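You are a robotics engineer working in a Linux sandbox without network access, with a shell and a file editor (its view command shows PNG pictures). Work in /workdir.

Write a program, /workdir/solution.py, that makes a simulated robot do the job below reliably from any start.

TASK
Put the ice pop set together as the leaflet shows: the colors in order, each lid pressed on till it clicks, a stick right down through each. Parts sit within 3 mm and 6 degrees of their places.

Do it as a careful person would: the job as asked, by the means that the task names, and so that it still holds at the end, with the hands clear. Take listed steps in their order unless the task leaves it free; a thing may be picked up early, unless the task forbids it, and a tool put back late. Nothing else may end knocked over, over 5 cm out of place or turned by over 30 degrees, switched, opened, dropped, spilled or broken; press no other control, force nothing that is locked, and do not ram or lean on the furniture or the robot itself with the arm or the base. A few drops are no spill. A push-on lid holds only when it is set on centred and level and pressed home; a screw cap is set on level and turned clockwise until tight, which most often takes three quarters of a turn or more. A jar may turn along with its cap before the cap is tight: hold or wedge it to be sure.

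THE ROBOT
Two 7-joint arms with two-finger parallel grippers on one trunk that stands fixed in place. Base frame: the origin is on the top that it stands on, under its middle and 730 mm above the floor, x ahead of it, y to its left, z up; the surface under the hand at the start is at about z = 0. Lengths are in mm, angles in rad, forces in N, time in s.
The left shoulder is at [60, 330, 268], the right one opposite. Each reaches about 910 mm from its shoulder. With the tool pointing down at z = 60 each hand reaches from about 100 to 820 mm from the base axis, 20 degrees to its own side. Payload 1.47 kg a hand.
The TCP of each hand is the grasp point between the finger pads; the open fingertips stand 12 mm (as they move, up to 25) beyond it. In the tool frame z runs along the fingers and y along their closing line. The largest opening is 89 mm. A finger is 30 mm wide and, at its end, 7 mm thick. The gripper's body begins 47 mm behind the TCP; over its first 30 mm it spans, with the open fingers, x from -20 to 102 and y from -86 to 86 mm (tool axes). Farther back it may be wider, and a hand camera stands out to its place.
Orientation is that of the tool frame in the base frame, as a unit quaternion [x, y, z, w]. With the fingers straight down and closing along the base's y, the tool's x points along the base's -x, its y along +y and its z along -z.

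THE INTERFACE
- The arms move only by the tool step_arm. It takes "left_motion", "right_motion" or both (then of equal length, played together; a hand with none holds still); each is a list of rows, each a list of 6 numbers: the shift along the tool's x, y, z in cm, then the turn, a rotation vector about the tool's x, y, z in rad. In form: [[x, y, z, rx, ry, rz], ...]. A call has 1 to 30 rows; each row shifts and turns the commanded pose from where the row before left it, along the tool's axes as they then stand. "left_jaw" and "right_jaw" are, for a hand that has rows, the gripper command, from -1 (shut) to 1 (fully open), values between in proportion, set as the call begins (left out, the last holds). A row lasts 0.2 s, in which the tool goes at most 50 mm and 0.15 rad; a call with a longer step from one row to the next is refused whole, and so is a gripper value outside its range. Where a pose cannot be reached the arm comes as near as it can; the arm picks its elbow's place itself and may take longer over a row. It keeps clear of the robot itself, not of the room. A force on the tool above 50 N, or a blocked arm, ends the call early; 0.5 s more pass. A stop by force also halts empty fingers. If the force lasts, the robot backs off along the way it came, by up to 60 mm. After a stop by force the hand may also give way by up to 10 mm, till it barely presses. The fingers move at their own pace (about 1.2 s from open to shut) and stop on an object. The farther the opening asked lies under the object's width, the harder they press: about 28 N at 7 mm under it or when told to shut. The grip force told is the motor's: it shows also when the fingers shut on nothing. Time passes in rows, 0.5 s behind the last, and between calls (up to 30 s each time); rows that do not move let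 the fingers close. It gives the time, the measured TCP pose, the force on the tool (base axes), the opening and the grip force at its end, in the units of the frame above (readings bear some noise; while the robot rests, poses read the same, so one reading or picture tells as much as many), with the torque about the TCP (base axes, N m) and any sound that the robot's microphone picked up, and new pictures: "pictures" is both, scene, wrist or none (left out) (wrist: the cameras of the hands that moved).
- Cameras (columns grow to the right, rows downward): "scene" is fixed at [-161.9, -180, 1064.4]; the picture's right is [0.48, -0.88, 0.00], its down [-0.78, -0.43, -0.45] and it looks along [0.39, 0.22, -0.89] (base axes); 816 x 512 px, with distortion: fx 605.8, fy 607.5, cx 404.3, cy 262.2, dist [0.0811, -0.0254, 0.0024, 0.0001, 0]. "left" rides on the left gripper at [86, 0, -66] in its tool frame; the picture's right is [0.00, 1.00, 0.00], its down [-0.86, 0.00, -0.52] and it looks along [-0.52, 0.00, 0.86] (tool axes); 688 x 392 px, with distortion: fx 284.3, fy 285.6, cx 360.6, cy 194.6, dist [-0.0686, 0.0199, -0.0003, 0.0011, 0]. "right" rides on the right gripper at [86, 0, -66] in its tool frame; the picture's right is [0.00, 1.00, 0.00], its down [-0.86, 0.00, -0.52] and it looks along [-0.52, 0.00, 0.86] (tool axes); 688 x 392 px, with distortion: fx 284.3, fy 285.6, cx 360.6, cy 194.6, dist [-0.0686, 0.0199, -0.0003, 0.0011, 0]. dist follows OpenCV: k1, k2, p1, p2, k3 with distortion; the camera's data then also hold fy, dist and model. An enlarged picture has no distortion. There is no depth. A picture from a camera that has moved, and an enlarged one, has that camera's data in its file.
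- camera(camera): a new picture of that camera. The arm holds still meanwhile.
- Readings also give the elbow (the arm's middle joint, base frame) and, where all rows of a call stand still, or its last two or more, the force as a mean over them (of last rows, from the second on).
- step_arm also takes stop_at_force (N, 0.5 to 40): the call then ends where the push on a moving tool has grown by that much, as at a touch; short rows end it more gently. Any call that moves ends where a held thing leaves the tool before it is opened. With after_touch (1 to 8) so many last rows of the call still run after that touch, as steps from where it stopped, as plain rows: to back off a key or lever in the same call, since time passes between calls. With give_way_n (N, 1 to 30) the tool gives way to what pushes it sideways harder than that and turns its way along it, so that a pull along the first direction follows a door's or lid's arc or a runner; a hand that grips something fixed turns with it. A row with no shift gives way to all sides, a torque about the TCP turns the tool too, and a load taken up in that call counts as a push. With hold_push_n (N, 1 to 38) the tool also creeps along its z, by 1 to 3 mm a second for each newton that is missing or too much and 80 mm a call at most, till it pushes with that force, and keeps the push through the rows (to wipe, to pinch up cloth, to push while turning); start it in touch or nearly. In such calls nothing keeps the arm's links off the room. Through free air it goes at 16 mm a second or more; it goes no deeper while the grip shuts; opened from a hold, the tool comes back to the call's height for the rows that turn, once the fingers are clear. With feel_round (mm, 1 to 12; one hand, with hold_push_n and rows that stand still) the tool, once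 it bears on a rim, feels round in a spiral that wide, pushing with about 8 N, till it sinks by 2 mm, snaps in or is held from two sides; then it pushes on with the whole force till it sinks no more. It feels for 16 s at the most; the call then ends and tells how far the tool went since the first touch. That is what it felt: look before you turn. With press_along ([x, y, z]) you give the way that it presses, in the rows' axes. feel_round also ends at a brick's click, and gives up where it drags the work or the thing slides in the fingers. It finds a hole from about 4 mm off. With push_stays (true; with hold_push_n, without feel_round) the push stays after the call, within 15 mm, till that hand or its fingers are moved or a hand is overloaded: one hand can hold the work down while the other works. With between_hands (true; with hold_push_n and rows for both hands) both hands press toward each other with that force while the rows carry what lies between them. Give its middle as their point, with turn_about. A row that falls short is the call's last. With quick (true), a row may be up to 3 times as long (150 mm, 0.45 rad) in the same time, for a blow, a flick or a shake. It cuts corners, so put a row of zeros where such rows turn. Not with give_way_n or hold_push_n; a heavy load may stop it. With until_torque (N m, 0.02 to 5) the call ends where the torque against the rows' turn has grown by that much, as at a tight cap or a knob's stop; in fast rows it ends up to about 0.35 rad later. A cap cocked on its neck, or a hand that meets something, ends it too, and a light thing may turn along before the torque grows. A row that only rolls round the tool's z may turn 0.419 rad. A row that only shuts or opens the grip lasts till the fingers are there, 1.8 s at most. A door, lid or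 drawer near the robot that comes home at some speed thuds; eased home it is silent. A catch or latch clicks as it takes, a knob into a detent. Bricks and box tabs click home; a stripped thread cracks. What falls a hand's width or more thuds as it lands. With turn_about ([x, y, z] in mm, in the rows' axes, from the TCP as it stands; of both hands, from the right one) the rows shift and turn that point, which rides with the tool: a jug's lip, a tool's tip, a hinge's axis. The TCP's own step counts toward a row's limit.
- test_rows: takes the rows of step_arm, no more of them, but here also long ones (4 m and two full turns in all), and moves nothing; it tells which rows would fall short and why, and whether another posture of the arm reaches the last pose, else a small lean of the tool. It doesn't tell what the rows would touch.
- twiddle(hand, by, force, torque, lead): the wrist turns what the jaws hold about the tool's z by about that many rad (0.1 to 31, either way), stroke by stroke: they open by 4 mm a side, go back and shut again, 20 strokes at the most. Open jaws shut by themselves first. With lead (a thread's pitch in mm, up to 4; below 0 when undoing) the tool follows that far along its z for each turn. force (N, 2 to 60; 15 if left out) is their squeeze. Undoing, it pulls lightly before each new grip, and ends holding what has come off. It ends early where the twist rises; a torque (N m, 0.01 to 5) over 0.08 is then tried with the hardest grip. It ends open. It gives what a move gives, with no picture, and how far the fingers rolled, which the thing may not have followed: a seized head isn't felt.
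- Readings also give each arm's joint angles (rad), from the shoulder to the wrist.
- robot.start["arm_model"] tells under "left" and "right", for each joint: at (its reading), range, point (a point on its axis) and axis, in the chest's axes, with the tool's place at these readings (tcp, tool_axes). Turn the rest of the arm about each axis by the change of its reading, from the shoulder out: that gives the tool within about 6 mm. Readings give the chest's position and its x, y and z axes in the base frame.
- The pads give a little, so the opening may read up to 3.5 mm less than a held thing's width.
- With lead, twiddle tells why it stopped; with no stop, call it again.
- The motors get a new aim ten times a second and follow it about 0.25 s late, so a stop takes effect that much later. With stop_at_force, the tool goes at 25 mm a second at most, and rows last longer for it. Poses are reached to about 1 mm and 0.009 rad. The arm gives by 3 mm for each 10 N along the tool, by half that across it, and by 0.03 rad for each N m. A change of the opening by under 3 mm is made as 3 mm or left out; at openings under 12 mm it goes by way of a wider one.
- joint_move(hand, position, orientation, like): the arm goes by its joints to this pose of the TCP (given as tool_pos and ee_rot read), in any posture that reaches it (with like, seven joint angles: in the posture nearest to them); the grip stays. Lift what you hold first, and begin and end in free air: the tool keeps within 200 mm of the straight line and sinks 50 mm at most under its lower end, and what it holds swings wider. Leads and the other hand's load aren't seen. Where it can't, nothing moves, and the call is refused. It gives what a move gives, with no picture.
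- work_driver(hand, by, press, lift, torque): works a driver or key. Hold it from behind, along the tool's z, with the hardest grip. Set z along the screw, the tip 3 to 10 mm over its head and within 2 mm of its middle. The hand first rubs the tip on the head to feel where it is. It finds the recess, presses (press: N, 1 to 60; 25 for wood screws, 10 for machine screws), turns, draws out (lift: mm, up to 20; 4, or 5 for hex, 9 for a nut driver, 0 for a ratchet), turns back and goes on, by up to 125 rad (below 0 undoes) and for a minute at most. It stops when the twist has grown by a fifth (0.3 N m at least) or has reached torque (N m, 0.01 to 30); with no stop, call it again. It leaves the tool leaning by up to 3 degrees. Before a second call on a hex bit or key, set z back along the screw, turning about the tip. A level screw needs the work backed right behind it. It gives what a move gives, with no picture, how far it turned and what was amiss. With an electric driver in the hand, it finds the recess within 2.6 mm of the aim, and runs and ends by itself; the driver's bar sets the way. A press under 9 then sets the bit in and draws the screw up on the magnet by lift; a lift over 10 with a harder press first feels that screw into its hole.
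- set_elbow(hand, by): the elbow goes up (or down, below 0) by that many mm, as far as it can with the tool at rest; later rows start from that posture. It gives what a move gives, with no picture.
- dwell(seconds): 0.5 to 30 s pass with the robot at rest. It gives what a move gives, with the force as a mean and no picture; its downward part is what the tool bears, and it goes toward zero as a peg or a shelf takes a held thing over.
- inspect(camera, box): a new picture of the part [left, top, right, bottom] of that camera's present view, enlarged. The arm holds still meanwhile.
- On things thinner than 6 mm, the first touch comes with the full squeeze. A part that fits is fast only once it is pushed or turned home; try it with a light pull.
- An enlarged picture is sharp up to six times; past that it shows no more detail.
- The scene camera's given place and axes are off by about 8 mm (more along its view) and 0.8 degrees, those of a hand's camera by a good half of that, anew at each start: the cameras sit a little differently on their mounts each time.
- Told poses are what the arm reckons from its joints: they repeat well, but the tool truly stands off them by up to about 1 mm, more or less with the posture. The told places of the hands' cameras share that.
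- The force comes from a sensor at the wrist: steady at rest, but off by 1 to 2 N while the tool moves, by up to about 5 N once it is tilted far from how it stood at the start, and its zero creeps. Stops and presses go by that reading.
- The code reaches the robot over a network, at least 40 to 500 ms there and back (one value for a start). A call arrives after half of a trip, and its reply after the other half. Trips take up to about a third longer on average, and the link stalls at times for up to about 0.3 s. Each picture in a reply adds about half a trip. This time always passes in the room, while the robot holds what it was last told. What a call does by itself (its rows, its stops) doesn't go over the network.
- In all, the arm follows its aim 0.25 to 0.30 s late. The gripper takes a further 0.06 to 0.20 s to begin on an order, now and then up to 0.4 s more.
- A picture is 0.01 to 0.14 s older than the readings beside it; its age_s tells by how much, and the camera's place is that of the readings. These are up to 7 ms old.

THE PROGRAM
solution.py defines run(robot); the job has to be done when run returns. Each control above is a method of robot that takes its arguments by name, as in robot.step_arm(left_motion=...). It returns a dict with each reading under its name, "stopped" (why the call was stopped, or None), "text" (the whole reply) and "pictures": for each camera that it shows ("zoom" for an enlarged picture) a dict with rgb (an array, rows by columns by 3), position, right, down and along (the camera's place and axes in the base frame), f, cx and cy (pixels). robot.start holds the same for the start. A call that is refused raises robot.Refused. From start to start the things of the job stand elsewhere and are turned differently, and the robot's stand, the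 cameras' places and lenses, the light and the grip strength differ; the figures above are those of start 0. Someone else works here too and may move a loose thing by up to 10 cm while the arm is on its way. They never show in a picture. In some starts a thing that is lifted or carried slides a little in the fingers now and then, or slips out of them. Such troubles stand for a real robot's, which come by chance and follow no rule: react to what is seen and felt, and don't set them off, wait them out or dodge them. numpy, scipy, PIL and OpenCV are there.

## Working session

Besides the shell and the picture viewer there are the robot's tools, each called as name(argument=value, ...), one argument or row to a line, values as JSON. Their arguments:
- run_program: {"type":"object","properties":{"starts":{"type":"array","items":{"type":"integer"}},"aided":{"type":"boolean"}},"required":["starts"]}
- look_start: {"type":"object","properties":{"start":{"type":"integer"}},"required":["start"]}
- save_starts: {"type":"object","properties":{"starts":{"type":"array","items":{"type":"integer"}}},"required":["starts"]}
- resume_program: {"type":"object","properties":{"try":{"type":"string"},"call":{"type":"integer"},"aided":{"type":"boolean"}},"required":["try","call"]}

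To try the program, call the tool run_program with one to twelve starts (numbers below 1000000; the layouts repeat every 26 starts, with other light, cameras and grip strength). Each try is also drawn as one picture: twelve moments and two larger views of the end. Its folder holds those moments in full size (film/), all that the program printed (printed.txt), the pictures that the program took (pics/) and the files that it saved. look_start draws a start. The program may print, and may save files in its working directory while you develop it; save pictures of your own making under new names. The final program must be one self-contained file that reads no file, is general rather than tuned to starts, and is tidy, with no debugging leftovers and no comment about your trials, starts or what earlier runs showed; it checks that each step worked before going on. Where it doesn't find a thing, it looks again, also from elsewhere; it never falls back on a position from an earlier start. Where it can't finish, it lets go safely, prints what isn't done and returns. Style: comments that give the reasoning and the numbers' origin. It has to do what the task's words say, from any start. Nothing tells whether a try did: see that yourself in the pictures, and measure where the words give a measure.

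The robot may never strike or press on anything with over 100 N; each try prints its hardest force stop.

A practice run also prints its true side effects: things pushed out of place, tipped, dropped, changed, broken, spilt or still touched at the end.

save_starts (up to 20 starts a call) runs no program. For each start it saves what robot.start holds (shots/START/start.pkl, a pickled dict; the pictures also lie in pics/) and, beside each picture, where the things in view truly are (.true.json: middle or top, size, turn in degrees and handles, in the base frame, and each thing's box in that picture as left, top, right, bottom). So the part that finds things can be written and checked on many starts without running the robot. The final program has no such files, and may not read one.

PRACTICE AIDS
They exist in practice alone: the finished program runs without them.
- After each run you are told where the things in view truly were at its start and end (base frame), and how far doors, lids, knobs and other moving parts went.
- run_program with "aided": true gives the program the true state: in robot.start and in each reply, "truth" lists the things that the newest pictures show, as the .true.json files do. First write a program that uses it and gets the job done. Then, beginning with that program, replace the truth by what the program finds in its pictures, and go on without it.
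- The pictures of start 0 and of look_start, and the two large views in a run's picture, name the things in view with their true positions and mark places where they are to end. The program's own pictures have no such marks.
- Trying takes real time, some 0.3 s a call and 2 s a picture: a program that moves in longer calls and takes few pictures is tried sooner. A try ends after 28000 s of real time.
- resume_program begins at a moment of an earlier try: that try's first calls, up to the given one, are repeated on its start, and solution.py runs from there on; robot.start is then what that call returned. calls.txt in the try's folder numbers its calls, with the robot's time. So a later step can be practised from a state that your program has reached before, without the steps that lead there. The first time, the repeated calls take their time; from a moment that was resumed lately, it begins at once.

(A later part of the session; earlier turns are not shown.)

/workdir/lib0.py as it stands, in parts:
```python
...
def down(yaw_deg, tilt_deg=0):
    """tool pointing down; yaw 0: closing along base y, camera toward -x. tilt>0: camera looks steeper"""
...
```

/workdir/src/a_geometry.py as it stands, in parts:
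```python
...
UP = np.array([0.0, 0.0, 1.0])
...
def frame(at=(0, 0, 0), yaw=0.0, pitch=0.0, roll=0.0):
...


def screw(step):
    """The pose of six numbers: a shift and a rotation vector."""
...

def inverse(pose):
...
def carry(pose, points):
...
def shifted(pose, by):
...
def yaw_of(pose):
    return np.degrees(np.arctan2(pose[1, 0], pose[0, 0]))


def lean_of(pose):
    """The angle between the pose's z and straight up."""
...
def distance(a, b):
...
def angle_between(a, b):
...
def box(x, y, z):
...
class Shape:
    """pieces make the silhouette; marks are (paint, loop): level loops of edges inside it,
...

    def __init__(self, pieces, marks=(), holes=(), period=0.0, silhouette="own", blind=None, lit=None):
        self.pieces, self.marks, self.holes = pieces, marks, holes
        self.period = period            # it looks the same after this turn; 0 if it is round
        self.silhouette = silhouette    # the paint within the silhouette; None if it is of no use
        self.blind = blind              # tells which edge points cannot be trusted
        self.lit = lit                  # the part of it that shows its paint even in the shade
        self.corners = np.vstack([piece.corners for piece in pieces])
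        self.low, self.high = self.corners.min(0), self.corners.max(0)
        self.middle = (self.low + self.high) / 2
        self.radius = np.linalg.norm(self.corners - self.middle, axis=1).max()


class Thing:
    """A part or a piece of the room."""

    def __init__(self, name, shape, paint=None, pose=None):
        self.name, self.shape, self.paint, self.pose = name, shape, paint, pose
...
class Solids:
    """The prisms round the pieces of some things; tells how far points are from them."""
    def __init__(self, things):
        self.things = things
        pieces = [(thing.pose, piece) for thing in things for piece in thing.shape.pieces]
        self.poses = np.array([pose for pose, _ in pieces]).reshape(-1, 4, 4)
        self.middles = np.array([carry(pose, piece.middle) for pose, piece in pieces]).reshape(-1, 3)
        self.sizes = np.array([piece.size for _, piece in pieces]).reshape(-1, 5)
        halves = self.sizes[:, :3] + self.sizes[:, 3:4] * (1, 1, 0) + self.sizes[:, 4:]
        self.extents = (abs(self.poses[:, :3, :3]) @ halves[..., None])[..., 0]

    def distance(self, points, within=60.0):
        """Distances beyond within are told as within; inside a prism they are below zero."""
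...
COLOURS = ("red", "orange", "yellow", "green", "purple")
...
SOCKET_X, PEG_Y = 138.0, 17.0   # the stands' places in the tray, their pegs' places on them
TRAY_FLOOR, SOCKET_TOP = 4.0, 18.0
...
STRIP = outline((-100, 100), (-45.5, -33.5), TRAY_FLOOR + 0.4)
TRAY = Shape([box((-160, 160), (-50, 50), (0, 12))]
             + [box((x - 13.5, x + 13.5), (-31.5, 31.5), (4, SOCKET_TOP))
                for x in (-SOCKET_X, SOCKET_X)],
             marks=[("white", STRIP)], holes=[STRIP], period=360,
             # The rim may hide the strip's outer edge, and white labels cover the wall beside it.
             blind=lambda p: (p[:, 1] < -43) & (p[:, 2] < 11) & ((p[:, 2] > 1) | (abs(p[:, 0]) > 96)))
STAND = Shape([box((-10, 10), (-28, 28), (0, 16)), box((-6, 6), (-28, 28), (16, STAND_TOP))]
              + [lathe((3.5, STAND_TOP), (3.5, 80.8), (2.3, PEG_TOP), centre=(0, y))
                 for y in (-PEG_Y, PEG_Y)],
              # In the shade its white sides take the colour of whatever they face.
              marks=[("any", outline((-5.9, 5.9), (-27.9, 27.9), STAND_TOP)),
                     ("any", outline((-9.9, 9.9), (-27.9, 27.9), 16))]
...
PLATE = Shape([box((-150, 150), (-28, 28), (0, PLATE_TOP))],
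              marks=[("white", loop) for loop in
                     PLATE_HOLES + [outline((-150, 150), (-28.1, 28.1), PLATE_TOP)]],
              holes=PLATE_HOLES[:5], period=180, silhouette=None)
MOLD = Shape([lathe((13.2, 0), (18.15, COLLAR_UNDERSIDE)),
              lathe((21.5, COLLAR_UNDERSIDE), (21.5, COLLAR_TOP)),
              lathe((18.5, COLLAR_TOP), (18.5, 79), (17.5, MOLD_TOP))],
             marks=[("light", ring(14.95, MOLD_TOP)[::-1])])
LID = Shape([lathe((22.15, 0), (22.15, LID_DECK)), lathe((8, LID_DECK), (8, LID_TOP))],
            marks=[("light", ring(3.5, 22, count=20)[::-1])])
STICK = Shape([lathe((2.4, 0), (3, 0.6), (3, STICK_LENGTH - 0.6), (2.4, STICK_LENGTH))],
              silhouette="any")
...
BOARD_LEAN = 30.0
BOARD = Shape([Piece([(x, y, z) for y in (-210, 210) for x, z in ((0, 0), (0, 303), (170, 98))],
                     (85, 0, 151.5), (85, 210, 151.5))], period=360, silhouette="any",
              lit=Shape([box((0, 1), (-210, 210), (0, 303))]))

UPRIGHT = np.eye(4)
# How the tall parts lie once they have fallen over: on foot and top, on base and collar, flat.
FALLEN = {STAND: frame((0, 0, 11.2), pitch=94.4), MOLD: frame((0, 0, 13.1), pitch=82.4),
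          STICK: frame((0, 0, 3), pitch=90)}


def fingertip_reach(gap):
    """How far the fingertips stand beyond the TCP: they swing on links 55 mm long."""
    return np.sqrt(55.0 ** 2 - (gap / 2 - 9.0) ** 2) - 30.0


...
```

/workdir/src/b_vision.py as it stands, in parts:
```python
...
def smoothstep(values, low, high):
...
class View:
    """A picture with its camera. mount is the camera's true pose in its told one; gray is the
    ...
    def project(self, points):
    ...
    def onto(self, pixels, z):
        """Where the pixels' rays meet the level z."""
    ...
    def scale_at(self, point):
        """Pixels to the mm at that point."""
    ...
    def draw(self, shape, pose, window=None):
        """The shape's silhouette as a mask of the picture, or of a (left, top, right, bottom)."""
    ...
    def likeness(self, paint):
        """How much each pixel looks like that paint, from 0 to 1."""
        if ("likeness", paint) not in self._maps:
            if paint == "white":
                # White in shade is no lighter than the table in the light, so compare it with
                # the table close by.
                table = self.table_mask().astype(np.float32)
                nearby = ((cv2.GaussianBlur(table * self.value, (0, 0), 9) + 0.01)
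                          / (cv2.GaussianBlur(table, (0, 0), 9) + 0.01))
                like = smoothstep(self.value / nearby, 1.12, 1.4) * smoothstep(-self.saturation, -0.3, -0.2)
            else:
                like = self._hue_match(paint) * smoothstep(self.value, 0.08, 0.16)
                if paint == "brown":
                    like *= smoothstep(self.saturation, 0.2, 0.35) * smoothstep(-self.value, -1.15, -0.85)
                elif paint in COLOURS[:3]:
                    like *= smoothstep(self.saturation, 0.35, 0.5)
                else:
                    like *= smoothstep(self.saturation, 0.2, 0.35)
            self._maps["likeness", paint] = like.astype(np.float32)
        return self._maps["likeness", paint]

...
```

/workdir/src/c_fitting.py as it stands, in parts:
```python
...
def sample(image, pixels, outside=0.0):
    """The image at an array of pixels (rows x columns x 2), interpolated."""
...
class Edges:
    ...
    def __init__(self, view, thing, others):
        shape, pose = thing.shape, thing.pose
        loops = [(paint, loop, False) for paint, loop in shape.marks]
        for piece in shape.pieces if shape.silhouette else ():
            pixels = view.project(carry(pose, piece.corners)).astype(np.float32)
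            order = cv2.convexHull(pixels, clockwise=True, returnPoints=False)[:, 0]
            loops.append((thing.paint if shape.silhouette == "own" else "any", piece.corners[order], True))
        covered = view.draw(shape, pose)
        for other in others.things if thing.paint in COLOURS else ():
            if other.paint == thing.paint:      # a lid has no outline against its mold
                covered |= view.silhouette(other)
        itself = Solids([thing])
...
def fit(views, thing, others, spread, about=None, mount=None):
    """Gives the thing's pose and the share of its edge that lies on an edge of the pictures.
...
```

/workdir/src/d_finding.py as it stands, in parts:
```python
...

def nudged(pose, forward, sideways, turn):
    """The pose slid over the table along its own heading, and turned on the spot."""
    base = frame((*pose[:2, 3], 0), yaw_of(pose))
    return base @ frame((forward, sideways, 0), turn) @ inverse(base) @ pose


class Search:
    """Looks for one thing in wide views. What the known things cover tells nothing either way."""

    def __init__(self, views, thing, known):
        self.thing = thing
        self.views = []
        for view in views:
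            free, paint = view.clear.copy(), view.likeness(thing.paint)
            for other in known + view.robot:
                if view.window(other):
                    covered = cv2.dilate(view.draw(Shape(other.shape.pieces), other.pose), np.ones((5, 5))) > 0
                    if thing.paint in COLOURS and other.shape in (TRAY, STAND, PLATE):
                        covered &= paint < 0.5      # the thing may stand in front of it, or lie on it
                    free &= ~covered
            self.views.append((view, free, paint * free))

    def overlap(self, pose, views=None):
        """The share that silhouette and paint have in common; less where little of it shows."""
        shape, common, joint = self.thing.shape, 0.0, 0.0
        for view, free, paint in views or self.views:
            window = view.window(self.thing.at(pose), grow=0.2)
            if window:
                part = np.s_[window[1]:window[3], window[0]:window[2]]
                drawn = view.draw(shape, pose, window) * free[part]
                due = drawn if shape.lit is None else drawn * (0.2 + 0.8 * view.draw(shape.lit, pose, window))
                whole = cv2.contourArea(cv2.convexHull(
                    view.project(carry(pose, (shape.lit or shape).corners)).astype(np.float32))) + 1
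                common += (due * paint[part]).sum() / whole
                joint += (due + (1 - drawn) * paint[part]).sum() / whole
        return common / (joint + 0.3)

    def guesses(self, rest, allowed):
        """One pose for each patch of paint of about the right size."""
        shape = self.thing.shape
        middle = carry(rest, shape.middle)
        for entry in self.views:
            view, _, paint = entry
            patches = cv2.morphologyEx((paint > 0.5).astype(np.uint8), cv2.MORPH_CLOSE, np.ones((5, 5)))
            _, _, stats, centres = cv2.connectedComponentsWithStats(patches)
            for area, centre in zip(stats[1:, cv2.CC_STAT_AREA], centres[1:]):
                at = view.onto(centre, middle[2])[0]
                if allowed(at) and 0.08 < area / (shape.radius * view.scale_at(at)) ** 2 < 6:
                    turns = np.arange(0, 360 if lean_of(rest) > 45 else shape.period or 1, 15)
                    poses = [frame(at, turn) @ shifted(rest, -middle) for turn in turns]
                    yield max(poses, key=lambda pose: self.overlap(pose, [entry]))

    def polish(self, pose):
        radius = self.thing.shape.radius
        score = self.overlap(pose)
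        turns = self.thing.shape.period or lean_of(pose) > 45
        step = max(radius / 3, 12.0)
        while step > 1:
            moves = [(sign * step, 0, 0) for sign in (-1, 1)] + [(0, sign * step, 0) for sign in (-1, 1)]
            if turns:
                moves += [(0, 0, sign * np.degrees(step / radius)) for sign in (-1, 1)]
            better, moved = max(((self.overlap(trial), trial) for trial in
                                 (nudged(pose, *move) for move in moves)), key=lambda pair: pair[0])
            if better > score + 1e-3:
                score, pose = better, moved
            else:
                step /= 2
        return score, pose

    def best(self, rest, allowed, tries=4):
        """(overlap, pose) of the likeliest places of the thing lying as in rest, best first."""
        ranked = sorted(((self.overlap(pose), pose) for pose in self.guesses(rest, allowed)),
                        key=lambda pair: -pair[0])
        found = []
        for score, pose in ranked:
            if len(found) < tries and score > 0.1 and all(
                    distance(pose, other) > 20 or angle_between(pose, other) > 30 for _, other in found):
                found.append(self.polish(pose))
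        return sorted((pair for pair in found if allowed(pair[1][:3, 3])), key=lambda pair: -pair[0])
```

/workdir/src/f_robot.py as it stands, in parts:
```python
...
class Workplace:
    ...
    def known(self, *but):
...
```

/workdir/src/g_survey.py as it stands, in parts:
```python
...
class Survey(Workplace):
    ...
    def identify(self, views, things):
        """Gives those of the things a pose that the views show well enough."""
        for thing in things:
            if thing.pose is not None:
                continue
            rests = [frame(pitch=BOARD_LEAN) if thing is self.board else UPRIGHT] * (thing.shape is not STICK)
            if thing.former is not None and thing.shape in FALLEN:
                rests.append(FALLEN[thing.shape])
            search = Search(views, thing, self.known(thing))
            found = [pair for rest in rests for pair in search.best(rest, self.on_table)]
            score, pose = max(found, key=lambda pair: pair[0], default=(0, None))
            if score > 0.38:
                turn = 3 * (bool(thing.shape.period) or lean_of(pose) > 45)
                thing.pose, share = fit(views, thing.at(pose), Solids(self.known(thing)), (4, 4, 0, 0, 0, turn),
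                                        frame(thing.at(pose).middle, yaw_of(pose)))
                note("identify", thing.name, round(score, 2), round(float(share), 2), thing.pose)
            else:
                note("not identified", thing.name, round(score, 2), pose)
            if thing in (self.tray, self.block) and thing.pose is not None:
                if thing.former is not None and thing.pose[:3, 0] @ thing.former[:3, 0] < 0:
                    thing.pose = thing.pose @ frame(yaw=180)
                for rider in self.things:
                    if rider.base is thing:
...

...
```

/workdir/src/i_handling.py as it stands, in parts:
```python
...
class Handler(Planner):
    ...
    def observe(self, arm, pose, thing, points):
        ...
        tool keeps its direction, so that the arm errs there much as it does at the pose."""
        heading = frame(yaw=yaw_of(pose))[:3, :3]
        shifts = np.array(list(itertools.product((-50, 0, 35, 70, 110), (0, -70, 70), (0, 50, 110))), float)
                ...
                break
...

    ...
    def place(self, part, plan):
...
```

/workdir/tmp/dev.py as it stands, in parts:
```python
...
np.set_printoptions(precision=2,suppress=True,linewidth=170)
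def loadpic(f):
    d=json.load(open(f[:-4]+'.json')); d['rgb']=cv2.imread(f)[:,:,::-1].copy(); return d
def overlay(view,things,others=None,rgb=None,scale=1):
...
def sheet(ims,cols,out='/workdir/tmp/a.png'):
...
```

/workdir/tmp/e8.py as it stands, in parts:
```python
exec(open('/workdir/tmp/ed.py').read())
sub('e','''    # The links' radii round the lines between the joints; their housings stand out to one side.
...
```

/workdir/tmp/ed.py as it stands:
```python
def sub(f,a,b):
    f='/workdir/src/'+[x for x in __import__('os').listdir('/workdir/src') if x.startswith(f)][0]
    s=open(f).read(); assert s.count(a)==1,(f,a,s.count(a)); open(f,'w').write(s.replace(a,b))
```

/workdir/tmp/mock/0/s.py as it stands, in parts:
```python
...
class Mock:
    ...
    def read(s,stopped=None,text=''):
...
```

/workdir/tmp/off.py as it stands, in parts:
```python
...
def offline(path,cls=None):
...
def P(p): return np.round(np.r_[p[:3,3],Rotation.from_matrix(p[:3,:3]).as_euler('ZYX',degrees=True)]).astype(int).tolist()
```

View /workdir/tmp/a.png

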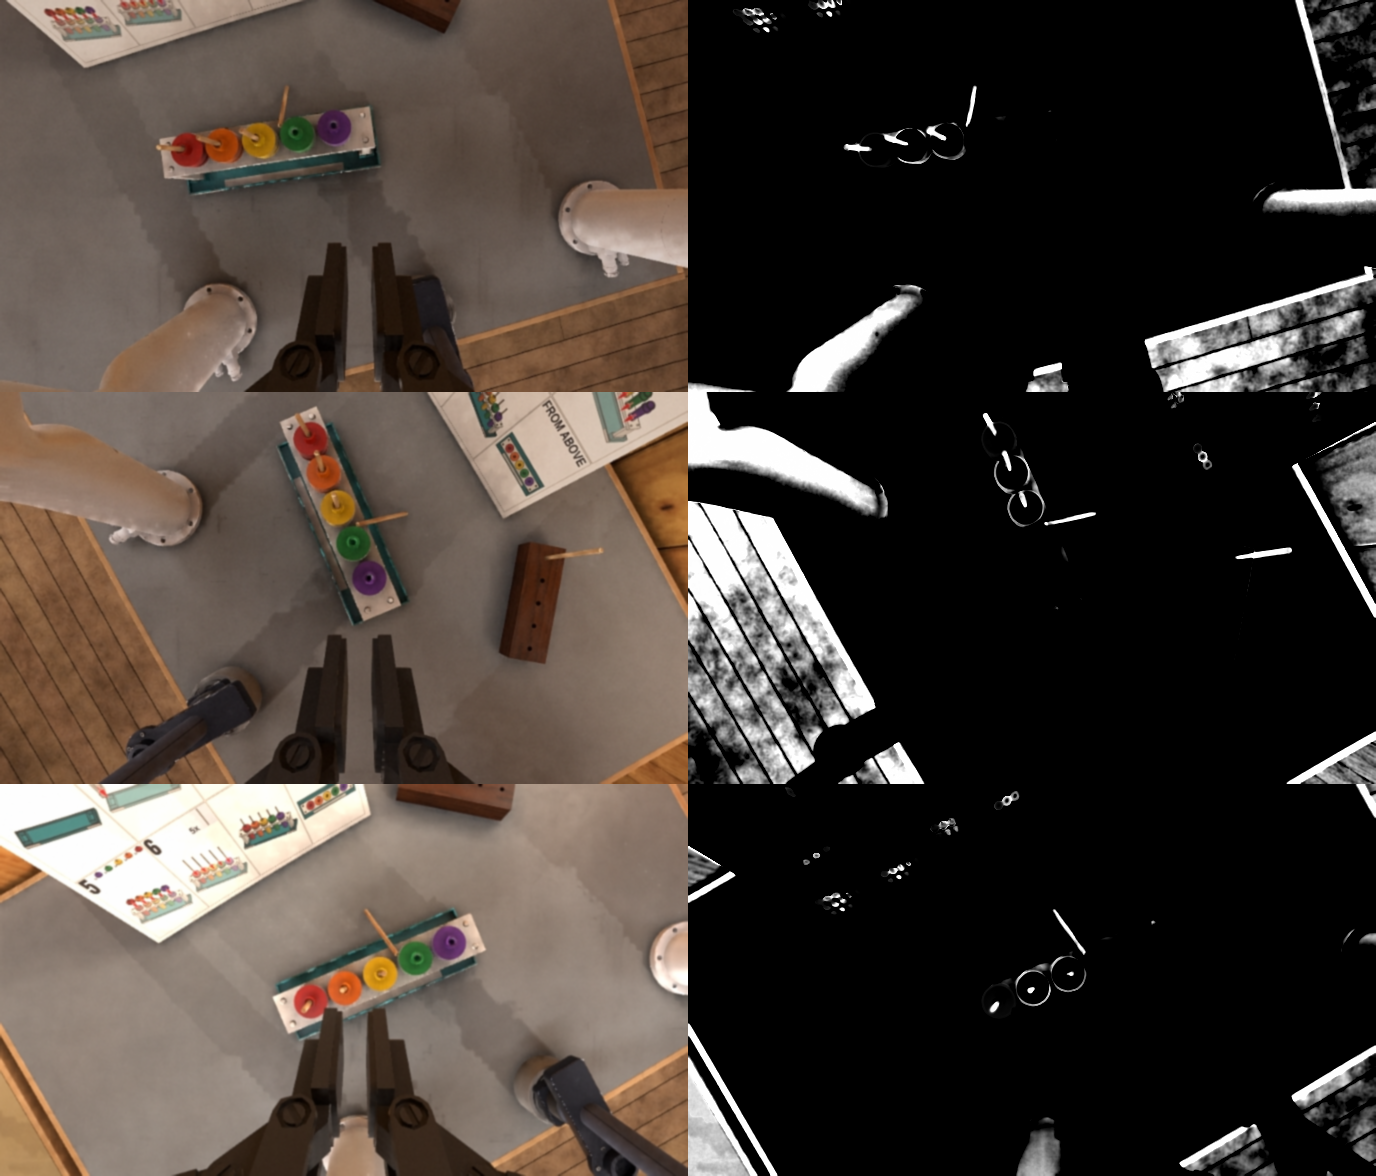

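```bash
cd /workdir && cp -r src tmp/src_ctx5 && cat > tmp/e9.py <<'E'
exec(open('/workdir/tmp/ed.py').read())
# ---- geometry
sub('a','''    return np.degrees(np.arctan2(pose[1, 0], pose[0, 0]))
''','''    """Where the pose heads. Its y tells that, for y stays level when a part tips over."""
    return np.degrees(np.arctan2(-pose[0, 1], pose[1, 1]))
''')
sub('a','''    def __init__(self, pieces, marks=(), holes=(), period=0.0, silhouette="own", blind=None, lit=None):
        self.pieces, self.marks, self.holes = pieces, marks, holes
''','''    def __init__(self, pieces, marks=(), holes=(), period=0.0, silhouette="own", blind=None, lit=None,
                 solid=None):
        self.pieces, self.marks, self.holes = pieces, marks, holes
        self.solid = solid or pieces    # what is in the way, where that is less than the pieces
''')
sub('a','''        self.radius = np.linalg.norm(self.corners - self.middle, axis=1).max()
''','''        self.radius = np.linalg.norm(self.corners - self.middle, axis=1).max()

    def lying(self, lean):
        """Its pose on the table, with its middle over the origin, when it leans so toward +x."""
        pose = frame(pitch=lean)
        return shifted(pose, -np.r_[carry(pose, self.middle)[:2], carry(pose, self.corners)[:, 2].min()])
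''')
sub('a','for piece in thing.shape.pieces]\n        self.poses','for piece in thing.shape.solid]\n        self.poses')
sub('a','''TRAY = Shape([box((-160, 160), (-50, 50), (0, 12))]
             + [box((x - 13.5, x + 13.5), (-31.5, 31.5), (4, SOCKET_TOP))
                for x in (-SOCKET_X, SOCKET_X)],
             marks=[("white", STRIP)], holes=[STRIP], period=360,
''','''STRIP_AND_LABELS = Shape([box((-160, 160), (-50, -33), (0, 12))])
SOCKETS = [box((x - 13.5, x + 13.5), (-31.5, 31.5), (TRAY_FLOOR, SOCKET_TOP)) for x in (-SOCKET_X, SOCKET_X)]
TRAY = Shape([box((-160, 160), (-50, 50), (0, 12))] + SOCKETS,
             marks=[("white", STRIP)], holes=[STRIP], period=360,
             solid=[box((-160, 160), (-50, 50), (0, TRAY_FLOOR))] + SOCKETS
             + [box((-160, 160), (side * 46, side * 50), (0, 12)) for side in (-1, 1)]
             + [box((side * 156, side * 160), (-50, 50), (0, 12)) for side in (-1, 1)],
''')
sub('a','''UPRIGHT = np.eye(4)
# How the tall parts lie once they have fallen over: on foot and top, on base and collar, flat.
FALLEN = {STAND: frame((0, 0, 11.2), pitch=94.4), MOLD: frame((0, 0, 13.1), pitch=82.4),
          STICK: frame((0, 0, 3), pitch=90)}
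''','''# The leans at which a fallen part comes to rest on the table, as follows from its shape: a stand on
# its foot and top, a mold on its base and collar, a lid on its deck and chimney; or upside down.
FALLEN = {STAND: [94.4], PLATE: [], MOLD: [82.4, 180], LID: [140, 180], STICK: [90]}
''')
sub('a','''def fingertip_reach(gap):''','''def restated(shape, pose, reverse=False):
    """The same place, told so that a round part's y is level. A stick or the plate is the same
    end for end; it is told with its z upward, or with reverse the other way round."""
    if shape in (STICK, PLATE) and (lean_of(pose) > 90) != reverse:
        pose = pose @ frame(2 * shape.middle, roll=180)
    if not shape.period and 3 < lean_of(pose) < 177:
        pose = frame(pose[:3, 3], np.degrees(np.arctan2(pose[1, 2], pose[0, 2])), lean_of(pose))
    return pose


def fingertip_reach(gap):''')
# ---- vision
sub('b','''                elif paint in COLOURS[:3]:''','''                elif paint == "wood":       # paler than the orange parts, lighter than the block
                    like *= (smoothstep(self.saturation, 0.15, 0.25) * smoothstep(-self.saturation, -0.72, -0.58)
                             * smoothstep(self.value, 0.8, 1.1))
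                elif paint in COLOURS[:3]:''')
sub('c','''        loops = [(paint, loop, False) for paint, loop in shape.marks]
''','''        eye_level = carry(inverse(pose), view.eye)[2]
        loops = [(paint, loop, False) for paint, loop in shape.marks if loop[0, 2] < eye_level]
''')
s=open('/workdir/src/d_finding.py').read()
head=s[:s.index('def nudged')]
open('/workdir/src/d_finding.py','w').write(head+'''class Search:
    """Looks for one thing in some views. What the known things cover tells nothing either way,
    unless its paint shows there: it may stand in front of them, or lie on them."""

    def __init__(self, views, thing, known, allowed):
        self.thing, self.allowed = thing, allowed
        # The robot and the leaflet may pass for any paint, and blurred warm colours for wood.
        alike = (None, thing.paint, *(COLOURS[:3] if thing.paint == "wood" else ()))
        self.views = []
        for view in views:
            free, paint = view.clear.copy(), view.likeness(thing.paint)
            for other in known + view.robot:
                if view.window(other):
                    covered = view.draw(Shape(other.shape.pieces), other.pose)
                    covered = cv2.dilate(covered, np.ones((3, 3)), iterations=int(view.focal[0] / 400) + 2) > 0
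                    if thing.shape in FALLEN and other.shape is not BOARD and other.paint not in alike:
                        covered &= paint < 0.5
                    if thing.paint == "white" and other.shape is TRAY:
                        covered |= cv2.dilate(view.draw(STRIP_AND_LABELS, other.pose), np.ones((5, 5))) > 0
                    free &= ~covered
            self.views.append((view, free, paint * free))

    def overlap(self, pose, views=None):
        """The share that silhouette and paint have in common; less where little of it shows."""
        shape, common, joint = self.thing.shape, 0.0, 0.0
        for view, free, paint in views or self.views:
            window = view.window(self.thing.at(pose), grow=0.2)
            if window:
                part = np.s_[window[1]:window[3], window[0]:window[2]]
                drawn = view.draw(shape, pose, window) * free[part]
                lit = shape.lit if lean_of(pose) < 45 else None
                due = drawn if lit is None else drawn * (0.2 + 0.8 * view.draw(lit, pose, window))
                whole = cv2.contourArea(cv2.convexHull(
                    view.project(carry(pose, (lit or shape).corners)).astype(np.float32))) + 1
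                common += (due * paint[part]).sum() / whole
                joint += (due + (1 - drawn) * paint[part]).sum() / whole
        return common / (joint + 0.3)

    def patches(self):
        """Each view's patches of the paint that are of about the right size, by their middle pixels."""
        shape = self.thing.shape
        for entry in self.views:
            view, _, paint = entry
            patches = cv2.morphologyEx((paint > 0.5).astype(np.uint8), cv2.MORPH_CLOSE, np.ones((5, 5)))
            _, _, stats, centres = cv2.connectedComponentsWithStats(patches)
            for area, centre in zip(stats[1:, cv2.CC_STAT_AREA], centres[1:]):
                size = area / (shape.radius * view.scale_at(view.onto(centre, 20)[0])) ** 2
                if (0.015 if shape is STICK else 0.08) < size < 6:
                    yield entry, centre

    def guess(self, entry, at, lean):
        """The pose with its middle there and that lean that best explains this one view."""
        shape = self.thing.shape
        turns = np.arange(0, 360 if lean % 180 else shape.period or 1, 6 if shape is STICK else 15)
        return max((frame(at, turn, lean) @ frame(-shape.middle) for turn in turns),
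                   key=lambda pose: self.overlap(pose, [entry]))

    def on_the_table(self, lean):
        """(overlap, pose) of the likeliest place where it rests on the table with that lean."""
        height = carry(self.thing.shape.lying(lean), self.thing.shape.middle)[2]
        places = [(entry, entry[0].onto(centre, height)[0]) for entry, centre in self.patches()]
        return self.best([self.guess(entry, at, lean) for entry, at in places if self.allowed(at)], False)

    def anywhere(self):
        """The same, but it may lean on other things or lie on them. The other views tell how far
        along its ray a patch is."""
        blurred = [(view, cv2.GaussianBlur(paint, (0, 0), 4 * view.focal[0] / 300)) for view, _, paint in self.views]
        places = []
        for entry, centre in self.patches():
            ray = entry[0].onto([centre] * 26, np.arange(3, 133, 5))
            support = sum(sample(paint, view.project(ray)[None])[0] for view, paint in blurred)
            at = np.average(ray, 0, np.exp(8 * support))
            if self.allowed(at):
                places.append((support.max(), entry, at))
        places.sort(key=lambda place: -place[0])
        leans = range(0, 91, 15) if self.thing.shape in (STICK, PLATE) else range(0, 181, 20)
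        return self.best([self.thing.former] + [self.guess(entry, at, lean) for _, entry, at in places[:6]
                                                for lean in leans], True)

    def best(self, guesses, propped):
        found = []
        for score, pose in sorted(((self.overlap(pose), pose) for pose in guesses), key=lambda pair: -pair[0]):
            if len(found) < (7 if propped else 4) and score > 0.1 and all(
                    distance(pose, other) > 20 or angle_between(pose, other) > 30 for _, other in found):
                found.append(self.polish(pose, propped))
        return max((pair for pair in found if self.allowed(pair[1][:3, 3])), key=lambda pair: pair[0],
                   default=(0, None))

    def polish(self, pose, propped):
        """Slides and turns it on the table, and if propped also along and round its own axes, in
        ever smaller steps."""
        shape = self.thing.shape
        score = self.overlap(pose)
        sliding = [0, 1, 5] if shape.period or lean_of(pose) > 10 else [0, 1]
        step = max(shape.radius / 3, 12.0)
        while step > 1 - 0.5 * propped:
            steps = np.diag([step] * 3 + [np.degrees(step / shape.radius)] * 3)
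            own = pose @ frame(shape.middle)
            level = frame(own[:3, 3], yaw_of(pose))
            moves = [(level, steps[k]) for k in sliding] + [(own, change) for change in steps] * propped
            trials = [about @ screw(sign * change) @ inverse(about) @ pose for about, change in moves for sign in (-1, 1)]
            trials = [shifted(trial, max(-carry(trial, shape.corners)[:, 2].min(), 0) * UP) for trial in trials]
            better, moved = max(((self.overlap(trial), trial) for trial in trials), key=lambda pair: pair[0])
            if better > score + 1e-3:
                score, pose = better, moved
            else:
                step /= 2
        return score, pose
''')
# ---- survey
sub('g','''            rests = [frame(pitch=BOARD_LEAN) if thing is self.board else UPRIGHT] * (thing.shape is not STICK)
            if thing.former is not None and thing.shape in FALLEN:
                rests.append(FALLEN[thing.shape])
            search = Search(views, thing, self.known(thing))
            found = [pair for rest in rests for pair in search.best(rest, self.on_table)]
            score, pose = max(found, key=lambda pair: pair[0], default=(0, None))
            if score > 0.38:
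                turn = 3 * (bool(thing.shape.period) or lean_of(pose) > 45)
                thing.pose, share = fit(views, thing.at(pose), Solids(self.known(thing)), (4, 4, 0, 0, 0, turn),
                                        frame(thing.at(pose).middle, yaw_of(pose)))
                note("identify", thing.name, round(score, 2), round(float(share), 2), thing.pose)
''','''            astray = thing.former is not None and thing.shape in FALLEN
            leans = [BOARD_LEAN if thing is self.board else 0] * (thing.shape is not STICK)
            search = Search(views, thing, self.known(thing), self.on_table)
            score, pose = max(map(search.on_the_table, leans + (FALLEN[thing.shape] if astray else [])),
                              key=lambda pair: pair[0], default=(0, None))
            spread = (4, 4, 0, 0, 0, 3 * (bool(thing.shape.period) or astray))
            # With more freedom any pose fits a little better, so a propped one must fit clearly better.
            if astray and (propped := search.anywhere())[0] > score + 0.07:
                note("propped", round(score, 2), pose)
                (score, pose), spread = propped, (3, 3, 3, 4, 4, 4)
            if score > 0.38:
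                pose, share = fit(views, thing.at(pose), Solids(self.known(thing)), spread,
                                  frame(thing.at(pose).middle, yaw_of(pose)))
                thing.pose = restated(thing.shape, pose)
                note("identify", thing.name, round(score, 2), round(float(share), 2), thing.pose)
''')
sub('i','heading = frame(yaw=yaw_of(pose))[:3, :3]','heading = frame(yaw=yaw_of(pose) + 180)[:3, :3]')
E
python tmp/e9.py; cat tmp/t_id.py; cat > tmp/t_stick.py <<'E'
exec(open('/workdir/tmp/off.py').read())
def note(*a): print(*[P(x) if isinstance(x,np.ndarray) else x for x in a])
d='/workdir/runs/027_start4'
w=offline(sorted(glob.glob(d+'/cp_*.pkl'))[-1])
fs=[f for f in sorted(glob.glob(d+'/pics/*.png')) if 'zoom' not in f][-3:]
views=[View(loadpic(f),w.arms['right' in f].mount,10,robot=w.fixed) for f in fs]
t=[s for s in w.sticks if lean_of(s.pose)>45][0]; t.pose=None; t.former=frame((300,104,150))
t0=time.time(); w.identify(views,[t]); print(time.time()-t0,t.middle)
sheet([overlay(v,[t],scale=1) for v in views],2)
E
sed -i 's/^def loadpic/def keep(*a): pass\ndef loadpic/' tmp/dev.py; python tmp/t_stick.py
```

```text
exec(open('tmp/dev.py').read()+open('src/z_dev.py').read().replace("open('log.txt','w')","sys.stdout"))
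def rebuild(run):
    S=pickle.load(open(run+'/survey.pkl','rb'))
    class R: start=S['start']
    w=Survey(R); views=[]
    for a,m in zip(w.arms,S['mounts']): a.mount=m
    fs=sorted(f for f in glob.glob(run+'/pics/*.png') if f.endswith(('left.png','right.png')) and '/000_' not in f)
    for f,(n,h,rd) in zip(fs,S['keep']):
        w.readings.update(rd); arm=w.arms[h=='right']
        views.append(View(loadpic(f),arm.mount,arm.gap,robot=w.links(arm),arm=arm))
    return w,views,S
def draw_all(w,views,out='/workdir/tmp/a.png',cols=2,mask=True):
    ims=[]
    for v in views:
        im=np.clip(v.rgb*v.gray,0,255).astype(np.uint8)[:,:,::-1].copy()
        for th in v.robot+w.known():
            cs=cv2.findContours(v.silhouette(th),cv2.RETR_EXTERNAL,cv2.CHAIN_APPROX_SIMPLE)[0]; cv2.drawContours(im,cs,-1,(255,100,0) if th.name=='robot' else (0,255,0),1)
        if mask: im[v.likeness('white')>.5,2]=255
        ims.append(im[::-1,::-1])
    sheet(ims,cols,out)
if __name__=='__main__':
  for run in sys.argv[1:]:
    w,views,S=rebuild(run); t=time.time()
    w.sides=find_table(views); print(run,[(round(np.degrees(np.arctan2(n[1],n[0]))),round(p),bool(s)) for n,p,s in w.sides])
    w.identify(views,w.things); print(time.time()-t)
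    draw_all(w,views[:10],mask=False)Traceback (most recent call last):
  File "/workdir/tmp/t_stick.py", line 1, in <module>
    exec(open('/workdir/tmp/off.py').read())
    ~~~~^^^^^^^^^^^^^^^^^^^^^^^^^^^^^^^^^^^^
  File "<string>", line 2, in <module>
  File "<string>", line 2, in <module>
  File "<string>", line 1536, in <module>
NameError: name 'UPRIGHT' is not defined
```

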